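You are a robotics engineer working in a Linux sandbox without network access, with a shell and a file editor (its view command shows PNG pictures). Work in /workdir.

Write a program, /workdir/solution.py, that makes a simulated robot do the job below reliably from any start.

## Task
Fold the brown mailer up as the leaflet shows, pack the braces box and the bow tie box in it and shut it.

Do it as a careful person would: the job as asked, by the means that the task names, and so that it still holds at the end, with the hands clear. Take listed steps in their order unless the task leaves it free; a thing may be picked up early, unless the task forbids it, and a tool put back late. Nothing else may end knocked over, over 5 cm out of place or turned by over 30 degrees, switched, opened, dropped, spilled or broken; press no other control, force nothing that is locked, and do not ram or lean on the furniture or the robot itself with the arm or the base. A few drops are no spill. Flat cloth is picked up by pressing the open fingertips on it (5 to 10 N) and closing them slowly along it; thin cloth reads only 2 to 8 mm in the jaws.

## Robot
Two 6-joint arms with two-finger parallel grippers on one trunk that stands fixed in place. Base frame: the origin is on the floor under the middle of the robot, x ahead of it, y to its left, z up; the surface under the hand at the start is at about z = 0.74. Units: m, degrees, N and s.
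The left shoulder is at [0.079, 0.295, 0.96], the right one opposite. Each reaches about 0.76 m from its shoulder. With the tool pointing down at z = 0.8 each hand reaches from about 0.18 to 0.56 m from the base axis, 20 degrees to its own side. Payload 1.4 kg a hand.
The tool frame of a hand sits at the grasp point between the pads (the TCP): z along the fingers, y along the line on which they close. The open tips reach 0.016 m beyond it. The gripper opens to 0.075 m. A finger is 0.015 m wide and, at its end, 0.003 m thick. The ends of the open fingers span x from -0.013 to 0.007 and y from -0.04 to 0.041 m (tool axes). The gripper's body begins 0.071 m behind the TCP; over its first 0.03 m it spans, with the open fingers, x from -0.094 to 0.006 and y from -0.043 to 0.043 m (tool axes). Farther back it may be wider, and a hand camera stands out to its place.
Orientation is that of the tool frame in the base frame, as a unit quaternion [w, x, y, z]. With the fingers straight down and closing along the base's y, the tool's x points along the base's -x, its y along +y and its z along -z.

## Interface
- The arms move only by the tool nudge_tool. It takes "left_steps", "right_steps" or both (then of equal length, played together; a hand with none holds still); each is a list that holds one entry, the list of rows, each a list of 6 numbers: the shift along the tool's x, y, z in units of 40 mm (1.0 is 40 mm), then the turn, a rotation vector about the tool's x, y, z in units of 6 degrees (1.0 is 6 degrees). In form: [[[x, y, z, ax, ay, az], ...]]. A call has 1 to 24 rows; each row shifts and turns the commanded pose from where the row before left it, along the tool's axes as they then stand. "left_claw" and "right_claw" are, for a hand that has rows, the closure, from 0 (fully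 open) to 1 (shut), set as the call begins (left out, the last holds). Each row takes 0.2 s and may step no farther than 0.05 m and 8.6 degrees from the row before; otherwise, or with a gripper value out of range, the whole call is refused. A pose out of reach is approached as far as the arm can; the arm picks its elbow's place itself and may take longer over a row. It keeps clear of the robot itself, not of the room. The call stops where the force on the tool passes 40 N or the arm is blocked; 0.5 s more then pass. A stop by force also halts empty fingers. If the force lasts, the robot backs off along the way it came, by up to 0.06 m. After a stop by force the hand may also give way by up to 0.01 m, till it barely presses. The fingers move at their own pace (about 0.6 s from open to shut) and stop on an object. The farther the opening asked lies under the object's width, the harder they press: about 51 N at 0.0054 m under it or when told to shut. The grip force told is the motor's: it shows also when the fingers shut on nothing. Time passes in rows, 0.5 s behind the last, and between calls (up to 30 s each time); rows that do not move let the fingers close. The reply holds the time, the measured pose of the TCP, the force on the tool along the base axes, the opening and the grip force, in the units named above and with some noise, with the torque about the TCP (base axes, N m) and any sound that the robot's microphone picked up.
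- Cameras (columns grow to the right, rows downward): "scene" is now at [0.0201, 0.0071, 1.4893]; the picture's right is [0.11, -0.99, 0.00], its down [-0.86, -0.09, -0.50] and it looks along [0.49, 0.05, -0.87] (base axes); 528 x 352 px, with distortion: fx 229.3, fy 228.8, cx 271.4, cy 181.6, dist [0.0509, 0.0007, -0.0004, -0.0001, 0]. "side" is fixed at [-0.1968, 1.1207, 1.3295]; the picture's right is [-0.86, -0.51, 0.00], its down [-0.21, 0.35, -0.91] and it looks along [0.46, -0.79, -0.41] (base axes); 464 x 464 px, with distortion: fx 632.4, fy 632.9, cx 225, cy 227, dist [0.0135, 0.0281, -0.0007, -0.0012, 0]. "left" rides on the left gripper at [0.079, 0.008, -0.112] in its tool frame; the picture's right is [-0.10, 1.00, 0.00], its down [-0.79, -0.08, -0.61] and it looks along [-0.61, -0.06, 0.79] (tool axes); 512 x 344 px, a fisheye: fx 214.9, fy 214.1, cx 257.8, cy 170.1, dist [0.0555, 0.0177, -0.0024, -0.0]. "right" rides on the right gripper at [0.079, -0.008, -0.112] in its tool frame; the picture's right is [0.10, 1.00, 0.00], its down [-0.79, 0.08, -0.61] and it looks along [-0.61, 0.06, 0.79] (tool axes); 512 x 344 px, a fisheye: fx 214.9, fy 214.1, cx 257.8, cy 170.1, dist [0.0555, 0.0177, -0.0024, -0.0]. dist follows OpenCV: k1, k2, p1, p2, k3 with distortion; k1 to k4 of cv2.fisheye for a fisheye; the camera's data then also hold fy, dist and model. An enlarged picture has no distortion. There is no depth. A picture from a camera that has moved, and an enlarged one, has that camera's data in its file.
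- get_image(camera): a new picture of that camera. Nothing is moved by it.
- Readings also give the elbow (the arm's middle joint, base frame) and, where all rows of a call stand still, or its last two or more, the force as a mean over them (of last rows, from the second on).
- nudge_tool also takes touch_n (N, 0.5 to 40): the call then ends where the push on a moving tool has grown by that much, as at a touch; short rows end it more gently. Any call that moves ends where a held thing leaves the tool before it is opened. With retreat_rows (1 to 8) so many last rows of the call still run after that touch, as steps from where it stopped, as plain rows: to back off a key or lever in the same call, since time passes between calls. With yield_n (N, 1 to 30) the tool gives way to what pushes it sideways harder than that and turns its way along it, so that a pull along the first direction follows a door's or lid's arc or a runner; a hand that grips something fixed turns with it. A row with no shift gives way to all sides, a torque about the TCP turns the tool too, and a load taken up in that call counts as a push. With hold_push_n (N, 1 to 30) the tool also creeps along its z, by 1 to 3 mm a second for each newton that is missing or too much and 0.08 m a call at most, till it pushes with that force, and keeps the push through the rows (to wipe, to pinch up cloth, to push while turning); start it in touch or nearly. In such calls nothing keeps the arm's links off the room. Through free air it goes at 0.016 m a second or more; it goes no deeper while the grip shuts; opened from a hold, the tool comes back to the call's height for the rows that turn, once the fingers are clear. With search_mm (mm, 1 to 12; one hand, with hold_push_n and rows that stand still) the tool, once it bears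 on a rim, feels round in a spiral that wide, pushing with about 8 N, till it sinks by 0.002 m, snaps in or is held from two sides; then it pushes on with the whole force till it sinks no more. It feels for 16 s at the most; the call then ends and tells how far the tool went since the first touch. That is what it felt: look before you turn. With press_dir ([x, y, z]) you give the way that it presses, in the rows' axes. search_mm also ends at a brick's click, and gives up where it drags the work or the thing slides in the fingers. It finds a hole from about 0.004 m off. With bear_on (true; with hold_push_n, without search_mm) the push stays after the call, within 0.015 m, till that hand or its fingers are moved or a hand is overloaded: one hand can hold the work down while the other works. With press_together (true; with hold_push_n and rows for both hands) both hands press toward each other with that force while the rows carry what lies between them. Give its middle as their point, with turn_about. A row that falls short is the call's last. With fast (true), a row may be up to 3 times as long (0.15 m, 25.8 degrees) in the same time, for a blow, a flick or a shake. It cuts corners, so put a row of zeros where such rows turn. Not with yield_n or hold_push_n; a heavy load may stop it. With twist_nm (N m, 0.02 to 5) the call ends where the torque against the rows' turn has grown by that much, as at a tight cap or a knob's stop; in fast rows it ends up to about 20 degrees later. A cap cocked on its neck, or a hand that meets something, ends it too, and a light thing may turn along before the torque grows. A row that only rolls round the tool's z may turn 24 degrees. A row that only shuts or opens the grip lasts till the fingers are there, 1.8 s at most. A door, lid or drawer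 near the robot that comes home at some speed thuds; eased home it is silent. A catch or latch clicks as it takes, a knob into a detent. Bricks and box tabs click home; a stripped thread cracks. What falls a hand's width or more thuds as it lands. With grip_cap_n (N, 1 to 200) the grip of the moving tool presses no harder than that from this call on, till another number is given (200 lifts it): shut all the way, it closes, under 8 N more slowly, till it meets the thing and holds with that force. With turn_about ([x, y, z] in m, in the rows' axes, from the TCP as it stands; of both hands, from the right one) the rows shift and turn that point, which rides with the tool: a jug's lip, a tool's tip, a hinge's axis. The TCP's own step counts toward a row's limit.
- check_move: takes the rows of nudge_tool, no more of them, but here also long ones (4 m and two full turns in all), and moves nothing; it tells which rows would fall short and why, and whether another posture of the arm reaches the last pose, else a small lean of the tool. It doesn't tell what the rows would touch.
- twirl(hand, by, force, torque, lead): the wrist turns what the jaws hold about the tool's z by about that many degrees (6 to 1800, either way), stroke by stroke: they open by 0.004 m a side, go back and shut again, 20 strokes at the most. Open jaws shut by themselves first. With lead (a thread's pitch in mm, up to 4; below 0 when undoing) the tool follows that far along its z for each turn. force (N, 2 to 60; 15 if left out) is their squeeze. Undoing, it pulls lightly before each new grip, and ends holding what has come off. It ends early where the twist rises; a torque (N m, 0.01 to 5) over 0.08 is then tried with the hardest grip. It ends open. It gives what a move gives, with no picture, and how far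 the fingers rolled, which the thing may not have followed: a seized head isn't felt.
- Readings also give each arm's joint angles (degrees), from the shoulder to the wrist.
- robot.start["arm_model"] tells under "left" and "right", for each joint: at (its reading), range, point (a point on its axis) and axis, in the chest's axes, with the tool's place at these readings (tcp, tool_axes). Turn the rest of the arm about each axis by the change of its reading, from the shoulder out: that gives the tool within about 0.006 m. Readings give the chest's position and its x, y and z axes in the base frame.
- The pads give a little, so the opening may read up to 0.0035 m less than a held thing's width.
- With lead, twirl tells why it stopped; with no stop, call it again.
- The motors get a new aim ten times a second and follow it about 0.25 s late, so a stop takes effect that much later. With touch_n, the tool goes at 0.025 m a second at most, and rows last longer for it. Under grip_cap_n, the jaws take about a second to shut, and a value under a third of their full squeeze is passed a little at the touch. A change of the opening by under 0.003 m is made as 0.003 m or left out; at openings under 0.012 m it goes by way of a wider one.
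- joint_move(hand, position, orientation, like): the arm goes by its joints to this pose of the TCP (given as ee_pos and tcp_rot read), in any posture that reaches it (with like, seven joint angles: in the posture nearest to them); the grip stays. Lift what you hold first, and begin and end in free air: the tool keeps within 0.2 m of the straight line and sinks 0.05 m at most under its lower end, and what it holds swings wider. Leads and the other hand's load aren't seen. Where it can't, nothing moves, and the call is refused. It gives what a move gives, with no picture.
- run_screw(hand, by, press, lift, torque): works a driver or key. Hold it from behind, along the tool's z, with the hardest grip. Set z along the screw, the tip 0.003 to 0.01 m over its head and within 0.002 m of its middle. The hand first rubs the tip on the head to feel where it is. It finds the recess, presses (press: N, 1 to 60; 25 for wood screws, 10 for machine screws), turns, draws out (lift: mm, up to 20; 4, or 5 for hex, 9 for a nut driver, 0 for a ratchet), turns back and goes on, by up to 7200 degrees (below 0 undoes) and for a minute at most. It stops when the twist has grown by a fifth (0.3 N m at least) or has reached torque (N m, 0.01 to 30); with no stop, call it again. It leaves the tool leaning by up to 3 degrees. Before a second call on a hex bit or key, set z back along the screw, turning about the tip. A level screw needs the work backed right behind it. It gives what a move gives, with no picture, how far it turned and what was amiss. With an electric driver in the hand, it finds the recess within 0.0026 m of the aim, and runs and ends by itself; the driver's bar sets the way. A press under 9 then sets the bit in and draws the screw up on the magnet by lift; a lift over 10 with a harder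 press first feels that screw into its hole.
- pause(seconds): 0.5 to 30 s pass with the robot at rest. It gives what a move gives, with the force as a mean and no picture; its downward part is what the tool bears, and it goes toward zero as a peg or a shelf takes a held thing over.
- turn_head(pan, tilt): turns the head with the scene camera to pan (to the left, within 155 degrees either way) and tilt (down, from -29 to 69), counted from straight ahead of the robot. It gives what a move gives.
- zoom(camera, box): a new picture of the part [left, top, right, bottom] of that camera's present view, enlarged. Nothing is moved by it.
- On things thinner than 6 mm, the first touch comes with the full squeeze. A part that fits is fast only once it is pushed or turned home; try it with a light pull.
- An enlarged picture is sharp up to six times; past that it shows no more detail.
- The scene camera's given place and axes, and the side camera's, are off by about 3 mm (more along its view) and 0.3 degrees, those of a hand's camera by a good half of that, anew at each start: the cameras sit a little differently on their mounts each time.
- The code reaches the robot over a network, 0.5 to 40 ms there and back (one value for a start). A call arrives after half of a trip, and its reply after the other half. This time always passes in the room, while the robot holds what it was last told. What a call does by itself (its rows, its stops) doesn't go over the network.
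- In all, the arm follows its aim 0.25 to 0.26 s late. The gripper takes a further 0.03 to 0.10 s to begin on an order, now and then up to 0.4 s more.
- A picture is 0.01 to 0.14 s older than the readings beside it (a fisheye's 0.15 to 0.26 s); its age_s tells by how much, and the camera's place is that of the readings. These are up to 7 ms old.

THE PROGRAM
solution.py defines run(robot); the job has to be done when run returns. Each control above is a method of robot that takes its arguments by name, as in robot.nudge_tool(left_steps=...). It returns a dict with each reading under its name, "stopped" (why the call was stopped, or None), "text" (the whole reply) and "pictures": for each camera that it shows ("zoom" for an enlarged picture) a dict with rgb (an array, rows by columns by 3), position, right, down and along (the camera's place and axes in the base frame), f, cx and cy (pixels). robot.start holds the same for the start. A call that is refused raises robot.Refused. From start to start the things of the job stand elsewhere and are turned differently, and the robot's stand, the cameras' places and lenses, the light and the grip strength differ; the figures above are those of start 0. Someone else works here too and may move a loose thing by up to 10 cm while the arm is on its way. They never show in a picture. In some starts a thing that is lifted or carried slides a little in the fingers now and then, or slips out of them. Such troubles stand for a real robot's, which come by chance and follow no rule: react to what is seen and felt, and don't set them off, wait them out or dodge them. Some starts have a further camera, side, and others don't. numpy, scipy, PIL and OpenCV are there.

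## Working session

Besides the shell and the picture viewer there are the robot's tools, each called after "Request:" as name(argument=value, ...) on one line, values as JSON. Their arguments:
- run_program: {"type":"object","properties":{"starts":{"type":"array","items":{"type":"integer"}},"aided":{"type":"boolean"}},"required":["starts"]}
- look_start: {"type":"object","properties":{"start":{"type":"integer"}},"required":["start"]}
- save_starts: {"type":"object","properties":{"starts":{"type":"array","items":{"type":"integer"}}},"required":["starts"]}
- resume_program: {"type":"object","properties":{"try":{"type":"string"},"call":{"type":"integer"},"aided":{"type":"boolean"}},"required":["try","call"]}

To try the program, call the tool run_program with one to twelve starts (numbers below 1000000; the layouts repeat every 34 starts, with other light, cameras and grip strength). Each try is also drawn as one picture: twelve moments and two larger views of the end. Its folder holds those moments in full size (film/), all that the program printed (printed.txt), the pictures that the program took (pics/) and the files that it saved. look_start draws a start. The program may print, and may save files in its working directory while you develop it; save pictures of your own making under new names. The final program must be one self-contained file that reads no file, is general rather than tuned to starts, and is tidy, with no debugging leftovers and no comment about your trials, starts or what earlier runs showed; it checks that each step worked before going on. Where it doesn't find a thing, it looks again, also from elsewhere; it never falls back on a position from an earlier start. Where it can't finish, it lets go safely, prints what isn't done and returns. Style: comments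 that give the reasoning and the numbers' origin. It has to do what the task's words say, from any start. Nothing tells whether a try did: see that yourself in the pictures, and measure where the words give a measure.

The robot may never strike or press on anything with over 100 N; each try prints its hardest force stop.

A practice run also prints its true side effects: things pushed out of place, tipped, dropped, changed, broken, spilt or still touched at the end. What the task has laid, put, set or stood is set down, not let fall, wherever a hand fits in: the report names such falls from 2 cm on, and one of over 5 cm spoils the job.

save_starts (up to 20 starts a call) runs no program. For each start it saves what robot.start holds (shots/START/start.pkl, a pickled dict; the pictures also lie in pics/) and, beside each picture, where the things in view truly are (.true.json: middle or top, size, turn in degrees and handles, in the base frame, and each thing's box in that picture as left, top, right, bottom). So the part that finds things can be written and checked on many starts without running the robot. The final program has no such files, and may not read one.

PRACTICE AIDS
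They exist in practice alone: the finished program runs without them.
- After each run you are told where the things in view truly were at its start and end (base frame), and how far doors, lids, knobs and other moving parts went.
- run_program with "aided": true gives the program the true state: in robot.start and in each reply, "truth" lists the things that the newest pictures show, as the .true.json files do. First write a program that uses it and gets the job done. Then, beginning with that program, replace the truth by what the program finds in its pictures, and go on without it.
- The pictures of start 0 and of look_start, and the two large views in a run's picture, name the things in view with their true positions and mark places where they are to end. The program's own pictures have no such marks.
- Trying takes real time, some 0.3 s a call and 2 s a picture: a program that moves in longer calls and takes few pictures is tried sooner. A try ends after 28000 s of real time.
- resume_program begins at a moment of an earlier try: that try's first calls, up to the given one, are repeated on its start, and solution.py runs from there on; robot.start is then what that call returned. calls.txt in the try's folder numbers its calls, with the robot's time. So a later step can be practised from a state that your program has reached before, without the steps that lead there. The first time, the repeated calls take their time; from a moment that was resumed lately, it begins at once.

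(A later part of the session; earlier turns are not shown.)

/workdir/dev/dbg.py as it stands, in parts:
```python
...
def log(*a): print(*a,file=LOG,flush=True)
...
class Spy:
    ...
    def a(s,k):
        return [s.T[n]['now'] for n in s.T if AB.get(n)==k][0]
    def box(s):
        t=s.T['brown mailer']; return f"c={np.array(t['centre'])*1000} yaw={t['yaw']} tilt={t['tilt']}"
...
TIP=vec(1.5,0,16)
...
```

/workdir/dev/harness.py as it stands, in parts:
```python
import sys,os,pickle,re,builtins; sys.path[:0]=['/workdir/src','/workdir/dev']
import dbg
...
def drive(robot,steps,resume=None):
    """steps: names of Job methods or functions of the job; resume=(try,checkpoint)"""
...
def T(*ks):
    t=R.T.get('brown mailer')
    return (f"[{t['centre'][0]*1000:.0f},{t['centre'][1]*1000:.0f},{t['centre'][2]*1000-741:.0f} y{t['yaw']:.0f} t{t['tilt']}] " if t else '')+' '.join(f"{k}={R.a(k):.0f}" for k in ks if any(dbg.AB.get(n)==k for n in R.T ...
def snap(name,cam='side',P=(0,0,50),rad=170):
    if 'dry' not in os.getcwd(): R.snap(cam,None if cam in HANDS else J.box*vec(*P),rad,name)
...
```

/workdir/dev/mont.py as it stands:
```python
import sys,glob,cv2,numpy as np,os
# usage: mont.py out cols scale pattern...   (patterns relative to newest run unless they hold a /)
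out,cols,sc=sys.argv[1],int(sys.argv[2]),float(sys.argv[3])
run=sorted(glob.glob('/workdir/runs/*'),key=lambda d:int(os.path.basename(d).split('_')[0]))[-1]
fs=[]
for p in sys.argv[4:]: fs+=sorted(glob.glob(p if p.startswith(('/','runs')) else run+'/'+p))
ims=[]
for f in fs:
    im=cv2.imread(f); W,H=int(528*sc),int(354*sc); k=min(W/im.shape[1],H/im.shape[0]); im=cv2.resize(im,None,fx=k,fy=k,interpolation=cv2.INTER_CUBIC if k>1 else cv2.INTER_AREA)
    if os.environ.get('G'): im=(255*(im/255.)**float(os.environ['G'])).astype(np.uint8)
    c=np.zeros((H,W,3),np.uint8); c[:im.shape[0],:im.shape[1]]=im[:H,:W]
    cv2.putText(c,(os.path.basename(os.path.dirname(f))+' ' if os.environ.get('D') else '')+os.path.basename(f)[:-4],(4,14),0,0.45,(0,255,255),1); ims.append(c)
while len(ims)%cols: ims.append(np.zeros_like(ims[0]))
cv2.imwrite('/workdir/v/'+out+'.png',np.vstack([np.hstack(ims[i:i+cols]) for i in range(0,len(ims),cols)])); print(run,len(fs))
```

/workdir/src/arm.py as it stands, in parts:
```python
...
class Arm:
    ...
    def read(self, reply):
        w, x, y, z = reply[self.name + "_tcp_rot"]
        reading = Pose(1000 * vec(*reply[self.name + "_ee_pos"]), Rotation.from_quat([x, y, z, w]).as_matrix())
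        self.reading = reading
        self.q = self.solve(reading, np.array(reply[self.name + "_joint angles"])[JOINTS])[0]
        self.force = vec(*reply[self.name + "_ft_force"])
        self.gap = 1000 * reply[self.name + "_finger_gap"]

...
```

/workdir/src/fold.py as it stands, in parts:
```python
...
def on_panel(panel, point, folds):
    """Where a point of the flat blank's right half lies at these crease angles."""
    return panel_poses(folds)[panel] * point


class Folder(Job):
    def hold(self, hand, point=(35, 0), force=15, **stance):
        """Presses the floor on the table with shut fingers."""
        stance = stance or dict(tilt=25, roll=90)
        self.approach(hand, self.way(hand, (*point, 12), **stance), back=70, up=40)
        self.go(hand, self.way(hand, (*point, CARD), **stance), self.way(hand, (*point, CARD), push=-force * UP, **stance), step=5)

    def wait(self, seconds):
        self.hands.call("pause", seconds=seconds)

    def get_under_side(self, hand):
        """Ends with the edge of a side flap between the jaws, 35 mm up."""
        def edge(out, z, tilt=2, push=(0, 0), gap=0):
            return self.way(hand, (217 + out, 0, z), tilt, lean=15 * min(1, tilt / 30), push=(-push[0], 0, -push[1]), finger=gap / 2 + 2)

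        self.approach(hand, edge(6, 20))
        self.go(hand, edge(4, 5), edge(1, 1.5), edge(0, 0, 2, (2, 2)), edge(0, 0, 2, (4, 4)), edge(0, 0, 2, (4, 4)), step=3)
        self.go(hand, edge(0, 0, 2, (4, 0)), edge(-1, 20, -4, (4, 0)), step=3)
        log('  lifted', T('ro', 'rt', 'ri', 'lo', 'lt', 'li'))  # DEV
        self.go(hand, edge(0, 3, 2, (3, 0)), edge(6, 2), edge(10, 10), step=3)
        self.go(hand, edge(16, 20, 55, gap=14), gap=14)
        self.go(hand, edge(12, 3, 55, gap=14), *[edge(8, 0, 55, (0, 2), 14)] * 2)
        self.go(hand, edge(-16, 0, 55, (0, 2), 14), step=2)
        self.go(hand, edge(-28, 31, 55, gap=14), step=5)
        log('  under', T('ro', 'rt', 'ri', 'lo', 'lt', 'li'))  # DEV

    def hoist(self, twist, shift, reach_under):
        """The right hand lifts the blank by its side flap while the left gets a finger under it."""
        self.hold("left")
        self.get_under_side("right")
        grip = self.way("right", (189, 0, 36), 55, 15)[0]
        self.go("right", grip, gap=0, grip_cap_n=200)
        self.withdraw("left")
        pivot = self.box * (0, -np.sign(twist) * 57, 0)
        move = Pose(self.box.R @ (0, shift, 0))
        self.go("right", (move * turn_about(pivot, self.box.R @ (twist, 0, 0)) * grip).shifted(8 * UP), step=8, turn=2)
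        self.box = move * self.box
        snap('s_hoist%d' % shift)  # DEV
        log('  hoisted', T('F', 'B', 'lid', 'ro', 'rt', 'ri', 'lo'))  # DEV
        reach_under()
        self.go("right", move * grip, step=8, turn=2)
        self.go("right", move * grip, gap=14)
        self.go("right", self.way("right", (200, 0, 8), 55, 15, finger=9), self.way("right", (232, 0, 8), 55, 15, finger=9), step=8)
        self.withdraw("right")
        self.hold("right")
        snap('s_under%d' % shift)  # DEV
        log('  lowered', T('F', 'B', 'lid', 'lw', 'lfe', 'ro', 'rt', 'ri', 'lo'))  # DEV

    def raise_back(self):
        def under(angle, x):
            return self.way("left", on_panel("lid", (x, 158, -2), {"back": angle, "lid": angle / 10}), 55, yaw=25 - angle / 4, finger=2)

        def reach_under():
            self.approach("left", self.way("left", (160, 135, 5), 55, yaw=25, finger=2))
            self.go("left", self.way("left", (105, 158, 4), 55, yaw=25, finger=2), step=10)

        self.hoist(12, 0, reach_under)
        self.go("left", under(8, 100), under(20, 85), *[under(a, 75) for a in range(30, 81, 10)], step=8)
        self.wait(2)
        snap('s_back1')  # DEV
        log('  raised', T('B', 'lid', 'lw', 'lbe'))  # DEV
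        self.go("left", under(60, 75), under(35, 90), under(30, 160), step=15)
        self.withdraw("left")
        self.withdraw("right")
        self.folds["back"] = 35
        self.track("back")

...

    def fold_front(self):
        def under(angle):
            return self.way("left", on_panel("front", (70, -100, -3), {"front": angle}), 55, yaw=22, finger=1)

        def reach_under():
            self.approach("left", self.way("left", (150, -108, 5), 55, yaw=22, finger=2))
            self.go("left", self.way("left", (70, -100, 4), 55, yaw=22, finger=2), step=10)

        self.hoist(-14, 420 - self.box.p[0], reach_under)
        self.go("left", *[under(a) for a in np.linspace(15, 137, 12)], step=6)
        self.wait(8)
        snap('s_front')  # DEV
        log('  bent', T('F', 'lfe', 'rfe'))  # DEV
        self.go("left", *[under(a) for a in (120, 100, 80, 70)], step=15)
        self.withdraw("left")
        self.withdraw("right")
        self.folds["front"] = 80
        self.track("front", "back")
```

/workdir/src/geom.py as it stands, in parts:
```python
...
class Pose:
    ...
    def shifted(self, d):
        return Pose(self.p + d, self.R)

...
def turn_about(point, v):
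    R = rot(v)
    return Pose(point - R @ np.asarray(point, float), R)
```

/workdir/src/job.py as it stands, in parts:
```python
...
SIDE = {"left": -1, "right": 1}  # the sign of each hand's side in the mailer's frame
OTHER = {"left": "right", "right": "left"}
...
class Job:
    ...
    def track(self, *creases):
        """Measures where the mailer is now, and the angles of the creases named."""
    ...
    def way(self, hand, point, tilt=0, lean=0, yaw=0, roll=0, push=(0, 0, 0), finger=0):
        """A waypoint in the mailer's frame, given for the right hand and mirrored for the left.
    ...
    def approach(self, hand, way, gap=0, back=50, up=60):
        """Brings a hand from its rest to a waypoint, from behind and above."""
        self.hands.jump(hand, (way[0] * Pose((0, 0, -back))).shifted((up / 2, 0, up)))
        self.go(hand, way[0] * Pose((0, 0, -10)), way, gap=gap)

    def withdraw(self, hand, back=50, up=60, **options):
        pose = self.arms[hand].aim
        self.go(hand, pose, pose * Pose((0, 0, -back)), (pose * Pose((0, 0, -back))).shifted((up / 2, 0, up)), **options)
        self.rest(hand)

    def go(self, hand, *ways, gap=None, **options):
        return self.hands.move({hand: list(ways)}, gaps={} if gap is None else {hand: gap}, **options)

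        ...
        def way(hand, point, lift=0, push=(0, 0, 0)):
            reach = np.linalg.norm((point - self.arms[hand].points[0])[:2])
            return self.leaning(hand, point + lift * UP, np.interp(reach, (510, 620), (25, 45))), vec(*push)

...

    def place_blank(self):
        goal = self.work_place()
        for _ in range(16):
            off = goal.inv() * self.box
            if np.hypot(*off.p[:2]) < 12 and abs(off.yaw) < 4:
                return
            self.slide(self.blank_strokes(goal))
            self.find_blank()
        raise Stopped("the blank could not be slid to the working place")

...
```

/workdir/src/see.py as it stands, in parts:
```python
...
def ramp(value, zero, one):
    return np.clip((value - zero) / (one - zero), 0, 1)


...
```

View /workdir/v/leaf.png

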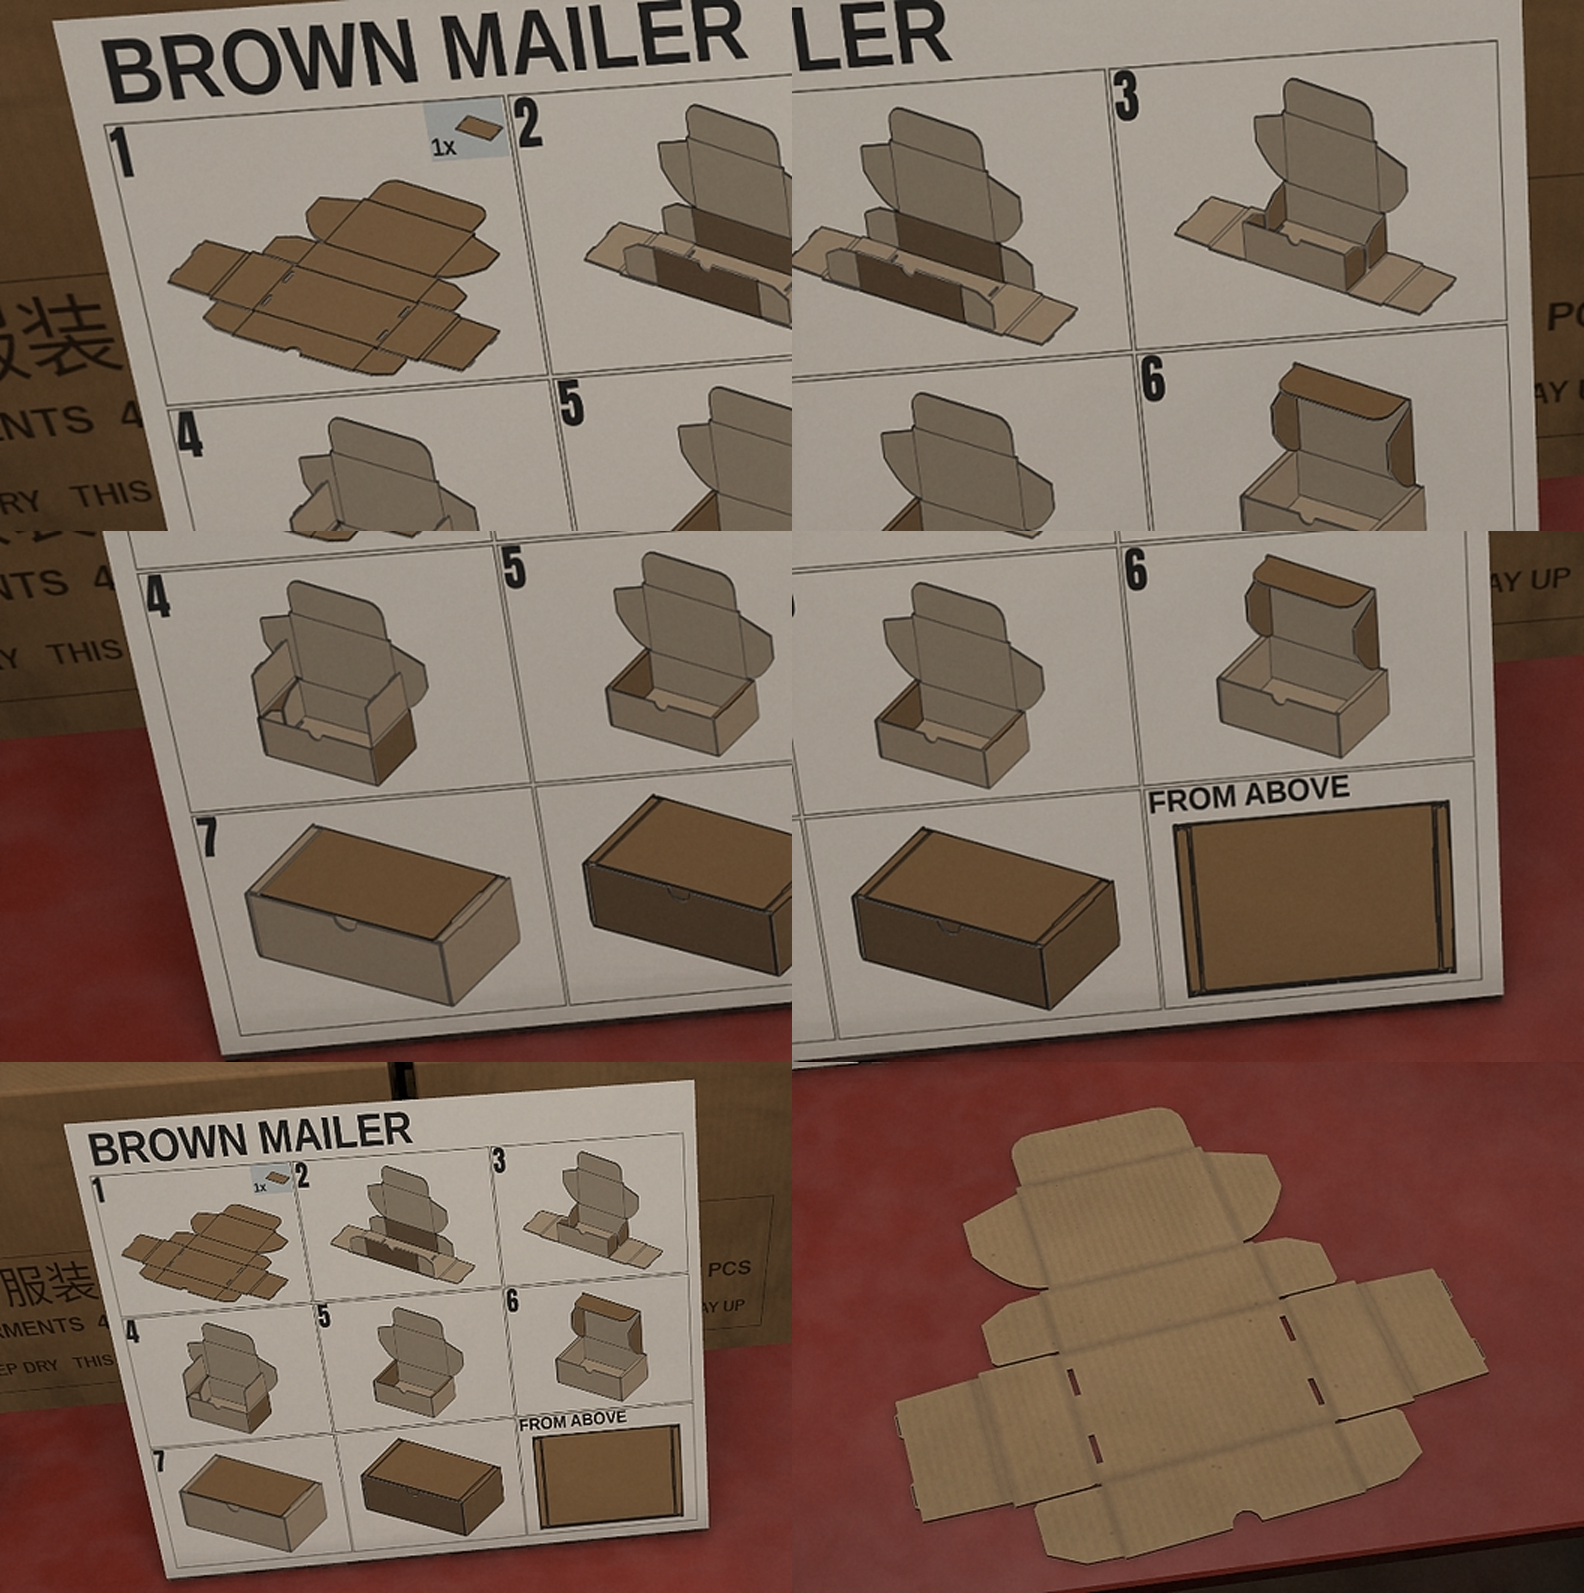

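```bash
cd /workdir; cat > solution.py <<'EOF'
import sys; sys.path.insert(0,'/workdir/dev')
from harness import *
def lifttest(j):
  for hand in ('right','left'):
    s=SIDE[hand]; c=hand[0]; ks=(c+'o',c+'t',c+'i'); hz=lambda:round(sum(R.a(k)*l for k,l in zip(ks,(124,63,56)))/57.3,1)
    j.hold(OTHER[hand],force=18)
    o=np.zeros(2)
    def edge(out,z,tilt=2,push=(0,0),gap=0): return j.way(hand,(217+out+o[0],0,z+o[1]),tilt,lean=15*min(1,tilt/30),push=(-push[0],0,-push[1]),finger=gap/2+2)
    W=lambda:((j.box.inv()*(j.arms[hand].pose*(TIP-(0,s*2,0))))*(s,1,1)-(217,0,0))[::2]
    j.approach(hand,edge(10,20))
    for fi,fd,t0,t1,up in ((4,3,2,-4,20),(4,4,2,-4,20),(6,4,2,-4,20),(3,3,2,-4,20),(4,3,6,0,20),(4,3,-2,-8,20),(5,3,2,-8,28),(4,3,2,-4,20)):
        o[:]=0
        j.go(hand,edge(10,10,t0),edge(10,-6,t0),step=4); w0=W(); o[1]=w0[1]
        j.go(hand,edge(10,0,t0,(0,fd)),edge(-1,0,t0,(fi+1,fd)),step=2); w1=W(); o[0]=w1[0]
        j.go(hand,edge(0,0,t0,(fi,0)),edge(-1,up,t1,(fi,0)),step=3); w3=W(); h1=hz()
        j.go(hand,edge(0,3,t0,(3,0)),edge(6,2),edge(10,10),step=3); h2=hz()
        log(c,fi,fd,t0,w0,w1,w3,'lift',h1,'left',h2,T())
        j.go(hand,edge(-15,15),edge(-15,3,0,(0,3)),edge(-15,15))
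    j.withdraw(hand); j.withdraw(OTHER[hand]); j.track()
def run(robot): drive(robot,[lifttest],('042_start33','place_blank'))
EOF
python3 dev/dry.py 33
```

```text
dry ok
```

Request:
resume_program(try="042_start33", call=81, aided=true)

```text
start 33: the program ran to its end; ended at 292 s after 100 calls; force stops 0; side effects: none; picture: runs/044_start33/film.png
truly, at the start (base frame, m): brown mailer middle [0.35, -0.066, 0.741], turned -94.0 degrees; braces box middle [0.349, -0.449, 0.749], turned 81.0 degrees; brown mailer inside top [0.354, -0.066, 0.743], turned -94.0 degrees; bow tie box middle [0.418, 0.261, 0.749], turned -157.0 degrees; brown mailer right inner wall middle [0.336, -0.256, 0.741], turned to 0.0 degrees (shut 90.0, open 0.0); brown mailer left wall top middle [0.362, 0.092, 0.741], turned to 0.0 degrees (shut 90.0, open 0.0); brown mailer left outer wall middle [0.359, 0.058, 0.741], turned to -0.0 degrees (shut 90.0, open 0.0); brown mailer left front ear middle [0.273, 0.055, 0.741], turned to -0.0 degrees (shut 90.0, open 0.0); brown mailer right wall top middle [0.338, -0.223, 0.741], turned to 0.0 degrees (shut 90.0, open 0.0); brown mailer left inner wall middle [0.364, 0.125, 0.741], turned to 0.0 degrees (shut 90.0, open 0.0); brown mailer right outer wall middle [0.341, -0.189, 0.741], turned to -0.0 degrees (shut 90.0, open 0.0); brown mailer right back ear middle [0.427, -0.187, 0.741], turned to 0.0 degrees (shut 90.0, open 0.0); brown mailer left back ear middle [0.444, 0.042, 0.741], turned to 0.0 degrees (shut 90.0, open 0.0); brown mailer right front ear middle [0.256, -0.174, 0.741], turned to -0.0 degrees (shut 90.0, open 0.0); brown mailer front wall middle [0.263, -0.059, 0.741], turned to -0.0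 degrees (shut 90.0, open 0.0); brown mailer back wall middle [0.437, -0.072, 0.741], turned to -0.0 degrees (shut 90.0, open 0.0)
truly, at the end (base frame, m): brown mailer middle [0.375, -0.001, 0.741], turned -89.0 degrees; braces box middle [0.349, -0.449, 0.749], turned 81.0 degrees; brown mailer inside top [0.379, -0.001, 0.743], turned -89.0 degrees; bow tie box middle [0.419, 0.371, 0.749], turned -179.0 degrees; brown mailer right inner wall middle [0.379, -0.192, 0.743], turned to 1.1 degrees (shut 90.0, open 0.0); brown mailer left inner wall middle [0.372, 0.19, 0.743], turned to 1.1 degrees (shut 90.0, open 0.0); brown mailer right wall top middle [0.378, -0.159, 0.742], turned to 1.1 degrees (shut 90.0, open 0.0); brown mailer left wall top middle [0.373, 0.157, 0.742], turned to 1.0 degrees (shut 90.0, open 0.0); brown mailer right front ear middle [0.292, -0.117, 0.742], turned to 0.0 degrees (shut 90.0, open 0.0); brown mailer right outer wall middle [0.378, -0.125, 0.742], turned to 0.0 degrees (shut 90.0, open 0.0); brown mailer left outer wall middle [0.373, 0.123, 0.742], turned to 0.1 degrees (shut 90.0, open 0.0); brown mailer left front ear middle [0.288, 0.113, 0.742], turned to 0.0 degrees (shut 90.0, open 0.0)
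truly, parts that move: brown mailer right inner wall turns from 90 (shut) to 0 (open) degrees: 0 at the start, 0 to 7.1 on the way, 1.1 at the end; brown mailer left wall top turns from 90 (shut) to 0 (open) degrees: 0 at the start, -0.1 to 6.7 on the way, 1 at the end; brown mailer left outer wall turns from 90 (shut) to 0 (open) degrees: -0 at the start, -0 to 7.5 on the way, 0.1 at the end; brown mailer left front ear turns from 90 (shut) to 0 (open) degrees: -0 at the start, -0 to 0.1 on the way, 0 at the end; brown mailer right wall top turns from 90 (shut) to 0 (open) degrees: 0 at the start, -0.1 to 7.7 on the way, 1.1 at the end; brown mailer left inner wall turns from 90 (shut) to 0 (open) degrees: 0 at the start, 0 to 6.1 on the way, 1.1 at the end; brown mailer right outer wall turns from 90 (shut) to 0 (open) degrees: -0 at the start, -0 to 7.5 on the way, 0 at the end; brown mailer right back ear turns from 90 (shut) to 0 (open) degrees: 0 at the start, 0 to 0.1 on the way, 0 at the end
```

```bash
cd /workdir; dev/L
```

```text
r 4 3 2 [11.3 -2.4] [ 2.5 -1.8] [ 1.  19.2] lift 20.3 left 2.2 [375,-1,0 y-89 t0] 
r 4 4 2 [10.7 -2.2] [ 2.9 -1.8] [ 1.1 19.3] lift 22.9 left 2.8 [375,0,0 y-89 t0] 
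r 6 4 2 [10.7 -1.9] [ 2. -2.] [-0.3 19.7] lift 23.4 left 2.8 [375,0,0 y-89 t0] 
r 3 3 2 [11.4 -2.3] [ 2.8 -1.9] [ 1.5 18.5] lift 22.1 left 3.3 [375,0,0 y-89 t0] 
r 4 3 6 [10.8 -2.4] [ 2.  -1.5] [ 0.5 18.7] lift 22.5 left 3.5 [375,0,0 y-89 t0] 
r 4 3 -2 [ 8.6 -2.1] [ 2.7 -1.6] [ 0.9 18.9] lift 22.2 left 3.7 [375,0,0 y-89 t0] 
r 5 3 2 [10.5 -2.2] [ 2.2 -1.8] [-1.4 27.5] lift 31.6 left 3.6 [375,0,0 y-89 t0] 
r 4 3 2 [10.7 -2.7] [ 2.3 -1.8] [ 0.6 18.8] lift 23.3 left 2.8 [375,0,0 y-89 t0] 
  track [382.6  -3.8 -89.5] [375,0,0 y-89 t0] 
l 4 3 2 [10.6 -2.3] [ 6.2 -1.8] [ 5.5 18.3] lift 19.2 left 1.7 [375,0,0 y-89 t0] 
l 4 4 2 [10.9 -2.1] [ 6.1 -1.7] [ 5.3 17.9] lift 19.3 left 2.2 [375,0,0 y-89 t0] 
l 6 4 2 [11.5 -2.4] [ 5.6 -1.7] [ 3.9 18.7] lift 21.8 left 2.8 [375,0,0 y-89 t0] 
l 3 3 2 [11.4 -2.4] [ 6.3 -1.7] [ 5.5 17.6] lift 21.1 left 2.9 [375,-1,0 y-89 t0] 
l 4 3 6 [12.1 -2.4] [ 6.2 -1.4] [ 5.1 17.1] lift 20.6 left 4.2 [375,-1,0 y-89 t0] 
l 4 3 -2 [10.6 -2. ] [ 5.9 -1.4] [ 5.  18.5] lift 20.5 left 2.0 [375,-1,0 y-89 t0] 
l 5 3 2 [12.2 -2.3] [ 5.9 -1.8] [ 2.8 26.8] lift 29.6 left 2.7 [375,-1,0 y-89 t0] 
l 4 3 2 [12.3 -2.2] [ 5.9 -1.8] [ 4.9 19.5] lift 22.9 left 3.0 [375,-1,0 y-89 t0] 
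  track [382.5  -4.3 -89.5] [375,-1,0 y-89 t0] 
== lifttest call 181 t 292
```

```bash
cd /workdir; cat > solution.py <<'EOF'
import sys; sys.path.insert(0,'/workdir/dev')
from harness import *
def lifttest(j):
  for hand in ('right','left'):
    s=SIDE[hand]; c=hand[0]; ks=(c+'o',c+'t',c+'i'); hz=lambda:round(sum(R.a(k)*l for k,l in zip(ks,(124,63,56)))/57.3,1)
    j.hold(OTHER[hand],force=18)
    o=np.zeros(2); g=40
    def edge(out,z,tilt=2,push=(0,0)): return j.way(hand,(217+out+o[0],0,z+o[1]),tilt,lean=15*np.clip((tilt-10)/45,0,1),push=(-push[0],0,-push[1]),finger=g/2)
    W=lambda:((j.box.inv()*(j.arms[hand].pose*(TIP-(0,s*g/2,0))))*(s,1,1)-(217,0,0))[::2]
    j.approach(hand,edge(10,20),gap=g)
    for g,t0,t1,up,fi in ((40,7,2,22,4),(60,5,0,22,4),(60,5,0,30,4),(40,8,8,22,4),(60,5,5,15,4),(40,10,10,22,3)):
        o[:]=0
        j.go(hand,edge(10,10,t0),gap=g)
        j.go(hand,edge(10,-6,t0),step=4); w0=W(); o[1]=w0[1]
        j.go(hand,edge(10,0,t0,(0,3)),edge(-1,0,t0,(fi+1,3)),step=2); w1=W(); o[0]=w1[0]
        j.go(hand,edge(0,0,t0,(fi,0)),edge(-1,up,t1,(fi,0)),step=3); w3=W(); h1=hz()
        j.go(hand,edge(-3,up,30,(fi,0)),edge(-10,up,45,(fi/2,0)),step=3,turn=4); h2=hz()
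        j.go(hand,edge(-28,up,55),step=4); h3=hz()
        log(c,g,t0,t1,up,w0,w1,w3,'lift',h1,h2,h3,T(*ks))
        j.go(hand,edge(-10,5,55),edge(20,5,55),edge(20,20,t0),step=10)
        j.go(hand,edge(-15,15),edge(-15,3,0,(0,3)),edge(-15,15))
    j.withdraw(hand); j.withdraw(OTHER[hand]); j.track()
def run(robot): drive(robot,[lifttest],('042_start33','place_blank'))
EOF
python3 dev/dry.py 33
```

```text
dry ok
```

Request:
resume_program(try="042_start33", call=81, aided=true)

```text
start 33: the program ran to its end; ended at 300 s after 116 calls; force stops 0; side effects: none; picture: runs/045_start33/film.png
truly, at the start (base frame, m): brown mailer middle [0.35, -0.066, 0.741], turned -94.0 degrees; braces box middle [0.349, -0.449, 0.749], turned 81.0 degrees; brown mailer inside top [0.354, -0.066, 0.743], turned -94.0 degrees; bow tie box middle [0.418, 0.261, 0.749], turned -157.0 degrees; brown mailer right inner wall middle [0.336, -0.256, 0.741], turned to 0.0 degrees (shut 90.0, open 0.0); brown mailer left wall top middle [0.362, 0.092, 0.741], turned to 0.0 degrees (shut 90.0, open 0.0); brown mailer left outer wall middle [0.359, 0.058, 0.741], turned to -0.0 degrees (shut 90.0, open 0.0); brown mailer left front ear middle [0.273, 0.055, 0.741], turned to -0.0 degrees (shut 90.0, open 0.0); brown mailer right wall top middle [0.338, -0.223, 0.741], turned to 0.0 degrees (shut 90.0, open 0.0); brown mailer left inner wall middle [0.364, 0.125, 0.741], turned to 0.0 degrees (shut 90.0, open 0.0); brown mailer right outer wall middle [0.341, -0.189, 0.741], turned to -0.0 degrees (shut 90.0, open 0.0); brown mailer right back ear middle [0.427, -0.187, 0.741], turned to 0.0 degrees (shut 90.0, open 0.0); brown mailer left back ear middle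 [0.444, 0.042, 0.741], turned to 0.0 degrees (shut 90.0, open 0.0); brown mailer right front ear middle [0.256, -0.174, 0.741], turned to -0.0 degrees (shut 90.0, open 0.0); brown mailer front wall middle [0.263, -0.059, 0.741], turned to -0.0 degrees (shut 90.0, open 0.0); brown mailer back wall middle [0.437, -0.072, 0.741], turned to -0.0 degrees (shut 90.0, open 0.0)
truly, at the end (base frame, m): brown mailer middle [0.378, 0.006, 0.741], turned -88.0 degrees; braces box middle [0.349, -0.449, 0.749], turned 81.0 degrees; brown mailer inside top [0.382, 0.006, 0.743], turned -88.0 degrees; bow tie box middle [0.419, 0.371, 0.749], turned -179.0 degrees; brown mailer left inner wall middle [0.371, 0.197, 0.743], turned to 0.9 degrees (shut 90.0, open 0.0); brown mailer right inner wall middle [0.384, -0.185, 0.742], turned to 0.0 degrees (shut 90.0, open 0.0); brown mailer left wall top middle [0.372, 0.164, 0.742], turned to 0.8 degrees (shut 90.0, open 0.0); brown mailer right wall top middle [0.383, -0.152, 0.742], turned to -0.1 degrees (shut 90.0, open 0.0); brown mailer left outer wall middle [0.373, 0.13, 0.741], turned to 0.0 degrees (shut 90.0, open 0.0); brown mailer left front ear middle [0.288, 0.118, 0.742], turned to 0.1 degrees (shut 90.0, open 0.0); brown mailer right front ear middle [0.296, -0.112, 0.742], turned to 0.0 degrees (shut 90.0, open 0.0); brown mailer right outer wall middle [0.382, -0.118, 0.742], turned to 0.0 degrees (shut 90.0, open 0.0)
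truly, parts that move: brown mailer right inner wall turns from 90 (shut) to 0 (open) degrees: 0 at the start, 0 to 5.3 on the way, 0 at the end; brown mailer left wall top turns from 90 (shut) to 0 (open) degrees: 0 at the start, -0.1 to 8.7 on the way, 0.8 at the end; brown mailer left outer wall turns from 90 (shut) to 0 (open) degrees: -0 at the start, -0 to 11.2 on the way, 0 at the end; brown mailer left front ear turns from 90 (shut) to 0 (open) degrees: -0 at the start, -0 to 0.2 on the way, 0.1 at the end; brown mailer right wall top turns from 90 (shut) to 0 (open) degrees: 0 at the start, -0.1 to 5.9 on the way, -0.1 at the end; brown mailer left inner wall turns from 90 (shut) to 0 (open) degrees: 0 at the start, 0 to 8.1 on the way, 0.9 at the end; brown mailer right outer wall turns from 90 (shut) to 0 (open) degrees: -0 at the start, -0 to 8.6 on the way, 0 at the end; brown mailer right back ear turns from 90 (shut) to 0 (open) degrees: 0 at the start, 0 to 0.2 on the way, 0.2 at the end
```

```bash
cd /workdir; dev/L
```

```text
r 40 7 2 22 [ 9.8 -2.4] [-1.6 -1.7] [-3.1 18.8] lift 19.5 13.3 2.3 [377,8,0 y-88 t0] ro=0 rt=1 ri=1
r 60 5 0 22 [ 9.9 -2.4] [-6.9 -1.6] [-11.   18.4] lift 20.8 27.6 30.3 [377,8,0 y-88 t0] ro=9 rt=6 ri=5
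r 60 5 0 30 [11.1 -2.4] [ 0.2 -2.1] [-10.5  24.4] lift 25.6 1.1 1.1 [378,7,0 y-88 t0] ro=0 rt=0 ri=1
r 40 8 8 22 [ 9.6 -2.4] [-0.4 -1.7] [-11.7  17.5] lift 2.3 2.3 2.3 [378,7,0 y-88 t0] ro=1 rt=1 ri=0
r 60 5 5 15 [10.3 -2.4] [ 0.2 -2.3] [-8.7 10. ] lift 9.6 3.1 3.1 [378,7,0 y-88 t0] ro=0 rt=1 ri=1
r 40 10 10 22 [10.6 -2.4] [ 6.2 -1.8] [-2.8 18. ] lift -0.1 -0.1 -0.1 [378,7,0 y-88 t0] ro=0 rt=-0 ri=0
  track [384.6   3.1 -88.5] [378,7,0 y-88 t0] 
l 40 7 2 22 [10.9 -2.3] [ 1.5 -1.4] [ 0.1 18.4] lift 19.8 31.0 34.7 [378,7,0 y-88 t0] lo=10 lt=6 li=6
l 60 5 0 22 [10.4 -2.3] [ 0.8 -1.9] [-0.6 17.7] lift 22.9 29.9 34.6 [378,7,0 y-88 t0] lo=10 lt=6 li=6
l 60 5 0 30 [11.5 -2.1] [ 0.8 -1.7] [-2.9 27.3] lift 32.4 37.4 39.1 [378,6,0 y-88 t0] lo=10 lt=9 li=8
l 40 8 8 22 [11.2 -2.2] [ 1.3 -1.5] [ 0.1 19.2] lift 23.6 30.5 34.8 [378,6,0 y-88 t0] lo=10 lt=7 li=6
l 60 5 5 15 [11.4 -2. ] [ 0.7 -1.4] [ 0.4 12. ] lift 15.8 23.8 26.0 [378,6,0 y-88 t0] lo=7 lt=5 li=5
l 40 10 10 22 [11.7 -2. ] [ 1.3 -1.6] [ 0.2 19.1] lift 22.2 28.6 33.0 [378,6,0 y-88 t0] lo=9 lt=7 li=6
  track [384.7   2.8 -88.6] [378,6,0 y-88 t0] 
== lifttest call 197 t 300
```

```bash
cd /workdir; python3 - <<'EOF'
import re
s=open('src/fold.py').read()
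a=s.index('    def get_under_side'); b=s.index('    def hoist')
new='''    def finger_place(self, hand, finger=0):
        """Where the finger ends are in the mailer's frame, mirrored for the left hand; finger as in way."""
        s = SIDE[hand]
        return self.box.inv() * (self.arms[hand].pose * (TIP - (0, s * finger, 0))) * (s, 1, 1)

    def on_flap(self, hand, outer, bend, depth=28):
        """The waypoint with a side flap's inner wall between the jaws, its outer wall raised and its top bent so far."""
        folds = {"right outer wall": outer, "right wall top": bend / 2, "right inner wall": bend / 2}
        return self.way(hand, on_panel("right inner wall", (217 - depth, 0, CARD / 2), folds), 90 - outer - bend, 15)

    def scoop_side(self, hand):
        """Gets the edge of a side flap that lies flat between the jaws."""
        def edge(out, z, tilt=8, push=0, down=0):
            return self.way(hand, origin + (out, 0, z), tilt, 15 * ramp(tilt, 10, 55), push=(-push, 0, -down), finger=30)

        origin = vec(217, 0, 0)
        self.approach(hand, edge(12, 15), gap=60)
        self.go(hand, edge(12, -6), step=4)
        origin[2] = self.finger_place(hand, 30)[2]
        for lift in range(2):
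            self.go(hand, edge(8, 0, down=1.5), edge(-3, 0, push=4, down=1.5), step=2)
            origin[0] = self.finger_place(hand, 30)[0]
            self.go(hand, edge(0, 0, push=4.5), edge(-2, 26, 3, 4), step=3)
            log('  lifted', origin, T('ro', 'rt', 'ri', 'lo', 'lt', 'li'))  # DEV
            if not lift:
                self.go(hand, edge(0, 3, push=3), edge(8, 0), step=3)
        self.go(hand, edge(-4, 26, 30, 4), edge(-11, 26, 45, 2), edge(-28, 22, 55), step=4, turn=4)

    def pinch_side(self, hand):
        name = hand + " inner wall"
        if self.folds.get(name, 0) < 5:
            self.scoop_side(hand)
        else:
            self.approach(hand, self.way(hand, (232, 0, 4), 55, 15, finger=30), gap=60)
            self.go(hand, self.way(hand, (189, 0, 4), 55, 15, finger=30), step=8)
        self.go(hand, self.on_flap(hand, 8, 27), gap=14, step=8)
        self.go(hand, self.on_flap(hand, 8, 27), gap=0, grip_cap_n=200)
        log('  pinched', self.arms[hand].gap, T('ro', 'rt', 'ri', 'lo', 'lt', 'li'))  # DEV

    def cock_side(self, hand):
        self.go(hand, *[self.on_flap(hand, 0, b) for b in (40, 55, 70)], step=8)
        self.wait(1.5)
        log('  cocked', T('ro', 'rt', 'ri', 'lo', 'lt', 'li'))  # DEV
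        self.go(hand, *[self.on_flap(hand, 0, b) for b in (55, 35)], step=8)
        self.folds[hand + " wall top"] = self.folds[hand + " inner wall"] = 10

    def let_go_side(self, hand):
        self.go(hand, self.on_flap(hand, 0, 35), gap=14)
        self.go(hand, self.on_flap(hand, 0, 35, -10), step=10)
        self.withdraw(hand)

'''
s=s[:a]+new+s[b:]
a=s.index('        self.hold("left")\n        self.get_under_side'); b=s.index('        self.withdraw("left")\n        pivot')
s=s[:a]+'''        self.hold("left")
        self.pinch_side("right")
        if "right inner wall" not in self.folds:
            self.cock_side("right")
        grip = self.on_flap("right", 0, 35)[0]
        self.go("right", grip)
'''+s[b:]
a=s.index('        self.go("right", move * grip, gap=14)'); b=s.index('        self.hold("right")\n')
s=s[:a]+'        self.let_go_side("right")\n'+s[b:]
s=s.replace("point=(35, 0), force=15","point=(35, 0), force=22")
open('src/fold.py','w').write(s)
EOF
cat > solution.py <<'EOF'
import sys; sys.path.insert(0,'/workdir/dev')
from harness import *
def run(robot): drive(robot,['raise_back','bend_back','fold_front'],('042_start33','place_blank'))
EOF
X=375 python3 dev/dry.py 33
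```

```text
JUMP out of range left [-6. 86. -1. 83. 34. 16.]
STOPPED bend_back the left hand cannot reach there [-6. 88. -1. 80. 34. 16.] 0.0 ['bend_back:116', 'approach:132', 'go:140']
dry ok
```

```bash
cd /workdir; python3 - <<'EOF'
s=open('src/fold.py').read()
s=s.replace('def hoist(self, twist, shift, reach_under):','def hoist(self, twist, shift, reach_under, *hold, **stance):').replace('''        self.hold("right")
        snap('s_under''','''        self.hold("right", *hold, **stance)
        snap('s_under''')
a=s.index('    def raise_back'); b=s.index('    def fold_front')
s=s[:a]+'''    def fold_back(self):
        def behind(angle, out=0):
            spot = np.interp(angle, (8, 30, 90), (100, 75, 62)) + out, np.interp(angle, (40, 100), (158, 215)), -4
            return self.way("left", on_panel("lid", spot, {"back": angle, "lid": min(angle / 3, 14)}), 55, yaw=25 - angle / 5.5)

        def reach_under():
            self.approach("left", self.way("left", (160, 135, 5), 55, yaw=25, finger=2))
            self.go("left", self.way("left", (105, 158, 4), 55, yaw=25, finger=2), step=10)

        self.hoist(12, 0, reach_under, (75, -32), 12, tilt=56, yaw=24)
        self.go("left", *[behind(a) for a in np.linspace(8, 136, 14)], step=12)
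        self.wait(8)
        snap('s_back2')  # DEV
        log('  bent', T('B', 'lid', 'lw', 'rw', 'rbe'))  # DEV
        self.go("left", *[behind(a) for a in (120, 100, 80, 65)], behind(65, 85), step=20)
        self.withdraw("left")
        self.withdraw("right")
        self.folds["back"] = 80
        self.track("back")

'''+s[b:]
open('src/fold.py','w').write(s)
EOF
sed -i "s/'raise_back','bend_back'/'fold_back'/" solution.py
X=382 python3 dev/dry.py 33; X=350 python3 dev/dry.py 33
```

```text
run:3/fold_front:119/hoist:84/reach_under:116/approach:132/go:140 {'lplat': 9}
run:3/fold_front:119/hoist:84/reach_under:117/go:140 {'lplat': 14}
dry ok
run:3/fold_front:119/hoist:84/reach_under:116/approach:132/go:140 {'lplat': 9}
run:3/fold_front:119/hoist:84/reach_under:117/go:140 {'lplat': 14}
dry ok
```

Request:
resume_program(try="042_start33", call=81, aided=true)

```text
start 33: the program ran to its end; ended at 222 s after 79 calls; force stops 0; side effects: none; picture: runs/046_start33/film.png
truly, at the start (base frame, m): brown mailer middle [0.35, -0.066, 0.741], turned -94.0 degrees; braces box middle [0.349, -0.449, 0.749], turned 81.0 degrees; brown mailer inside top [0.354, -0.066, 0.743], turned -94.0 degrees; bow tie box middle [0.418, 0.261, 0.749], turned -157.0 degrees; brown mailer right inner wall middle [0.336, -0.256, 0.741], turned to 0.0 degrees (shut 90.0, open 0.0); brown mailer left wall top middle [0.362, 0.092, 0.741], turned to 0.0 degrees (shut 90.0, open 0.0); brown mailer left outer wall middle [0.359, 0.058, 0.741], turned to -0.0 degrees (shut 90.0, open 0.0); brown mailer left front ear middle [0.273, 0.055, 0.741], turned to -0.0 degrees (shut 90.0, open 0.0); brown mailer right wall top middle [0.338, -0.223, 0.741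], turned to 0.0 degrees (shut 90.0, open 0.0); brown mailer left inner wall middle [0.364, 0.125, 0.741], turned to 0.0 degrees (shut 90.0, open 0.0); brown mailer right outer wall middle [0.341, -0.189, 0.741], turned to -0.0 degrees (shut 90.0, open 0.0); brown mailer right back ear middle [0.427, -0.187, 0.741], turned to 0.0 degrees (shut 90.0, open 0.0); brown mailer left back ear middle [0.444, 0.042, 0.741], turned to 0.0 degrees (shut 90.0, open 0.0); brown mailer right front ear middle [0.256, -0.174, 0.741], turned to -0.0 degrees (shut 90.0, open 0.0); brown mailer front wall middle [0.263, -0.059, 0.741], turned to -0.0 degrees (shut 90.0, open 0.0); brown mailer back wall middle [0.437, -0.072, 0.741], turned to -0.0 degrees (shut 90.0, open 0.0)
truly, at the end (base frame, m): brown mailer middle [0.43, -0.032, 0.741], turned -95.0 degrees; braces box middle [0.349, -0.449, 0.749], turned 81.0 degrees; brown mailer inside top [0.434, -0.032, 0.743], turned -95.0 degrees; bow tie box middle [0.419, 0.371, 0.749], turned -179.0 degrees; brown mailer right inner wall middle [0.412, -0.219, 0.756], turned to 25.8 degrees (shut 90.0, open 0.0); brown mailer right wall top middle [0.415, -0.189, 0.742], turned to 0.9 degrees (shut 90.0, open 0.0); brown mailer right front ear middle [0.346, -0.139, 0.765], turned to 1.3 degrees (shut 90.0, open 0.0); brown mailer right outer wall middle [0.418, -0.155, 0.742], turned to 0.6 degrees (shut 90.0, open 0.0); brown mailer left inner wall middle [0.448, 0.159, 0.742], turned to -0.3 degrees (shut 90.0, open 0.0); brown mailer left front ear middle [0.374, 0.087, 0.771], turned to 23.2 degrees (shut 90.0, open 0.0); brown mailer left wall top middle [0.444, 0.126, 0.742], turned to -0.3 degrees (shut 90.0, open 0.0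); brown mailer right back ear middle [0.504, -0.154, 0.742], turned to 1.3 degrees (shut 90.0, open 0.0)
truly, parts that move: brown mailer right inner wall turns from 90 (shut) to 0 (open) degrees: 0 at the start, 0 to 52.8 on the way, 25.8 at the end; brown mailer left wall top turns from 90 (shut) to 0 (open) degrees: 0 at the start, -1.3 to 0 on the way, -0.3 at the end; brown mailer left outer wall turns from 90 (shut) to 0 (open) degrees: -0 at the start, -9.3 to 0.5 on the way, 0.3 at the end; brown mailer left front ear turns from 90 (shut) to 0 (open) degrees: -0 at the start, -0 to 44.9 on the way, 23.2 at the end; brown mailer right wall top turns from 90 (shut) to 0 (open) degrees: 0 at the start, -0.1 to 14.8 on the way, 0.9 at the end; brown mailer left inner wall turns from 90 (shut) to 0 (open) degrees: 0 at the start, -0.3 to 0 on the way, -0.3 at the end; brown mailer right outer wall turns from 90 (shut) to 0 (open) degrees: -0 at the start, -0 to 11.1 on the way, 0.6 at the end; brown mailer right back ear turns from 90 (shut) to 0 (open) degrees: 0 at the start, 0 to 2.3 on the way, 1.3 at the end
```

```bash
cd /workdir; dev/L; G=0.7 python3 dev/mont.py m 3 0.9 's_*.png'
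```

```text
  lifted [215.7   0.   -2.3] [375,-1,0 y-89 t0] ro=6 rt=5 ri=5 lo=0 lt=-0 li=0
  lifted [216.    0.   -2.3] [375,-1,0 y-89 t0] ro=6 rt=5 ri=4 lo=0 lt=-0 li=0
  pinched 2.1 [376,-1,0 y-89 t0] ro=9 rt=12 ri=13 lo=0 lt=-0 li=0
  cocked [376,-1,0 y-89 t0] ro=2 rt=14 ri=53 lo=0 lt=-0 li=0
  hoisted [372,0,19 y-89 t10] F=2 B=-0 lid=0 ro=1 rt=3 ri=31 lo=0
  lowered [385,-11,0 y-93 t0] F=1 B=0 lid=-0 lw=1 lfe=0 ro=0 rt=1 ri=26 lo=0
  bent [385,-11,0 y-93 t0] B=-0 lid=-0 lw=1 rw=0 rbe=0
  track [392.4 -14.4 -93.   82.5] [385,-11,1 y-93 t0] 
== fold_back call 126 t 162
  pinched 2.1 [385,-11,0 y-93 t0] ro=7 rt=2 ri=27 lo=0 lt=-0 li=0
  hoisted [415,-13,24 y-92 t12] F=1 B=6 lid=5 ro=2 rt=3 ri=30 lo=0
  lowered [424,-28,0 y-92 t0] F=10 B=0 lid=5 lw=1 lfe=45 ro=1 rt=1 ri=26 lo=0
  bent [430,-32,0 y-95 t0] F=93 lfe=28 rfe=1
  track [434.3 -34.4 -95.8  84.2  85.2] [430,-32,0 y-95 t0] 
== fold_front call 160 t 222
/workdir/runs/046_start33 6
```

View /workdir/v/m.png

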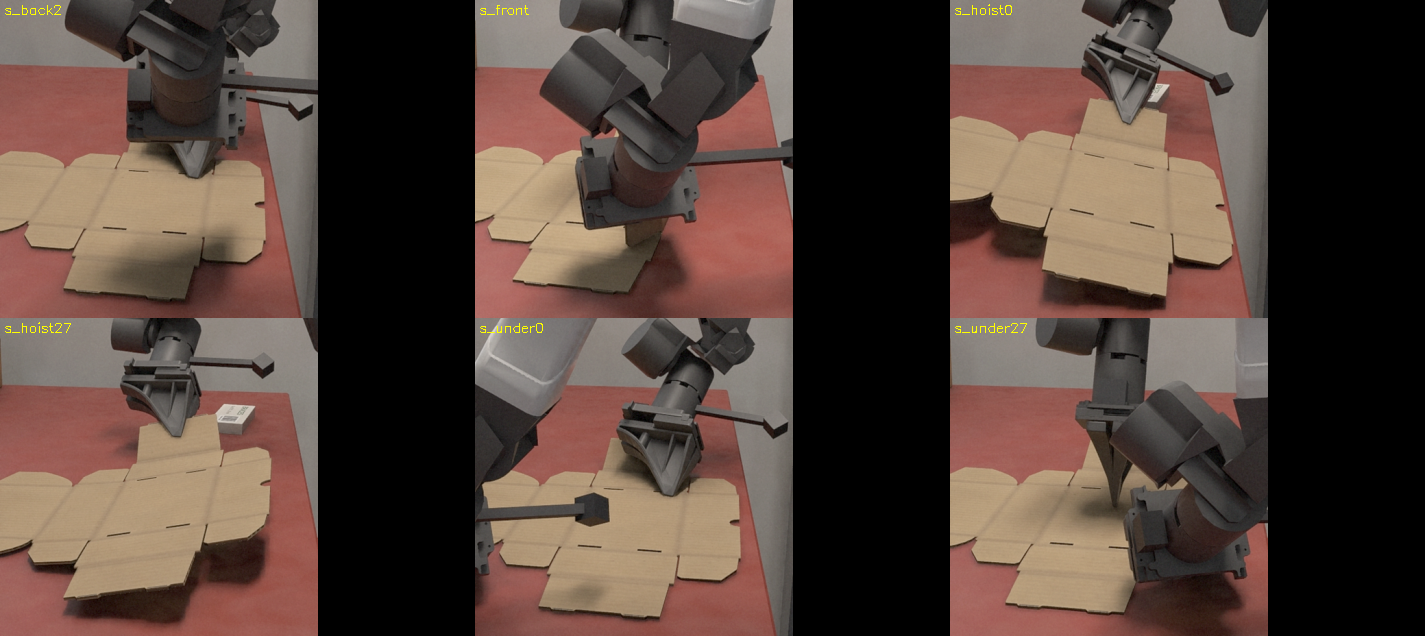

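```bash
cd /workdir; python3 - <<'EOF'
s=open('src/fold.py').read()
a=s.index('    def hoist')
s=s[:a]+'''    def hoist(self, twist, shift, spot, yaw):
        """The right hand lifts the blank by its side flap and lays it down again on the left fingertip."""
        self.hold("left")
        self.pinch_side("right")
        if "right inner wall" not in self.folds:
            self.cock_side("right")
        grip = self.on_flap("right", 0, 35)[0]
        self.go("right", grip)
        self.withdraw("left")
        pivot = self.box * (0, -np.sign(twist) * 57, 0)
        move = Pose(self.box.R @ (0, shift, 0))
        self.go("right", (move * turn_about(pivot, self.box.R @ (twist, 0, 0)) * grip).shifted(8 * UP), step=8, turn=2)
        self.box = move * self.box
        log('  hoisted', T('F', 'B', 'lid', 'ro', 'rt', 'ri', 'lo'))  # DEV
        self.approach("left", self.way("left", vec(*spot, 5) + 40 * vec(cos(yaw), -sin(yaw), 0), 58, yaw=yaw, finger=3))
        self.go("left", self.way("left", (*spot, 2), 58, yaw=yaw, finger=3), step=10)
        self.go("right", move * turn_about(pivot, self.box.R @ (twist / 4, 0, 0)) * grip, step=8, turn=2)
        self.let_go_side("right")
        snap('s_under%d' % twist)  # DEV
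        log('  lowered', T('F', 'B', 'lid', 'lw', 'lfe', 'ro', 'rt', 'ri', 'lo'))  # DEV

    def fold_back(self):
        def behind(angle, out=0):
            spot = np.interp(angle, (4, 30, 90), (105, 72, 62)) + out, np.interp(angle, (40, 100), (160, 215)), -4
            return self.way("left", on_panel("lid", spot, {"back": angle, "lid": min(angle / 3, 14)}), 55, yaw=25 - angle / 5.5)

        self.hoist(12, 0, (112, 160), 25)
        self.hold("right", (75, -32), 14, tilt=56, yaw=24)
        log('  held', T('B', 'lid', 'lw', 'rw', 'rbe'))  # DEV
        self.go("left", *[behind(a) for a in np.linspace(4, 136, 14)], step=12)
        self.wait(8)
        snap('s_back2')  # DEV
        log('  bent', T('B', 'lid', 'lw', 'rw', 'rbe'))  # DEV
        self.go("left", *[behind(a) for a in (120, 100, 80, 65)], behind(65, 85), step=20)
        self.withdraw("left")
        self.withdraw("right")
        self.folds["back"] = 80
        self.track("back")
        log('  set', T('B', 'lid', 'lw', 'rw', 'rbe'))  # DEV

    def fold_front(self):
        def under(angle, out=0):
            spot = np.interp(angle, (4, 30), (115, 70)) + out, np.interp(angle, (4, 30), (-94, -102)), -3
            return self.way("left", on_panel("front", spot, {"front": angle}), 55, yaw=20, finger=1)

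        self.hoist(-14, 425 - self.box.p[0], (122, -92), 20)
        self.hold("right")
        log('  held', T('F', 'lfe', 'rfe'))  # DEV
        self.go("left", *[under(a) for a in np.linspace(4, 137, 14)], step=6)
        self.wait(8)
        snap('s_front')  # DEV
        log('  bent', T('F', 'lfe', 'rfe'))  # DEV
        self.go("left", *[under(a) for a in (120, 100, 80, 70)], step=15)
        self.withdraw("left")
        self.withdraw("right")
        self.folds["front"] = 80
        self.track("front", "back")
        snap('s_front2')  # DEV
        log('  set', T('F', 'B', 'lid', 'lfe', 'rfe'))  # DEV
'''
s=s.replace('''"right wall top": bend / 2, "right inner wall": bend / 2}''','''"right wall top": bend / 3, "right inner wall": bend * 2 / 3}''')
open('src/fold.py','w').write(s)
EOF
X=382 python3 dev/dry.py 33
```

```text
run:3/fold_back:96/hold:13/go:140 {'rtable': -18}
run:3/fold_back:98/go:140 {'rtable': -18}
run:3/fold_back:102/go:140 {'rtable': -18}
run:3/fold_back:103/withdraw:136/go:140 {'rtable': -18}
dry ok
```

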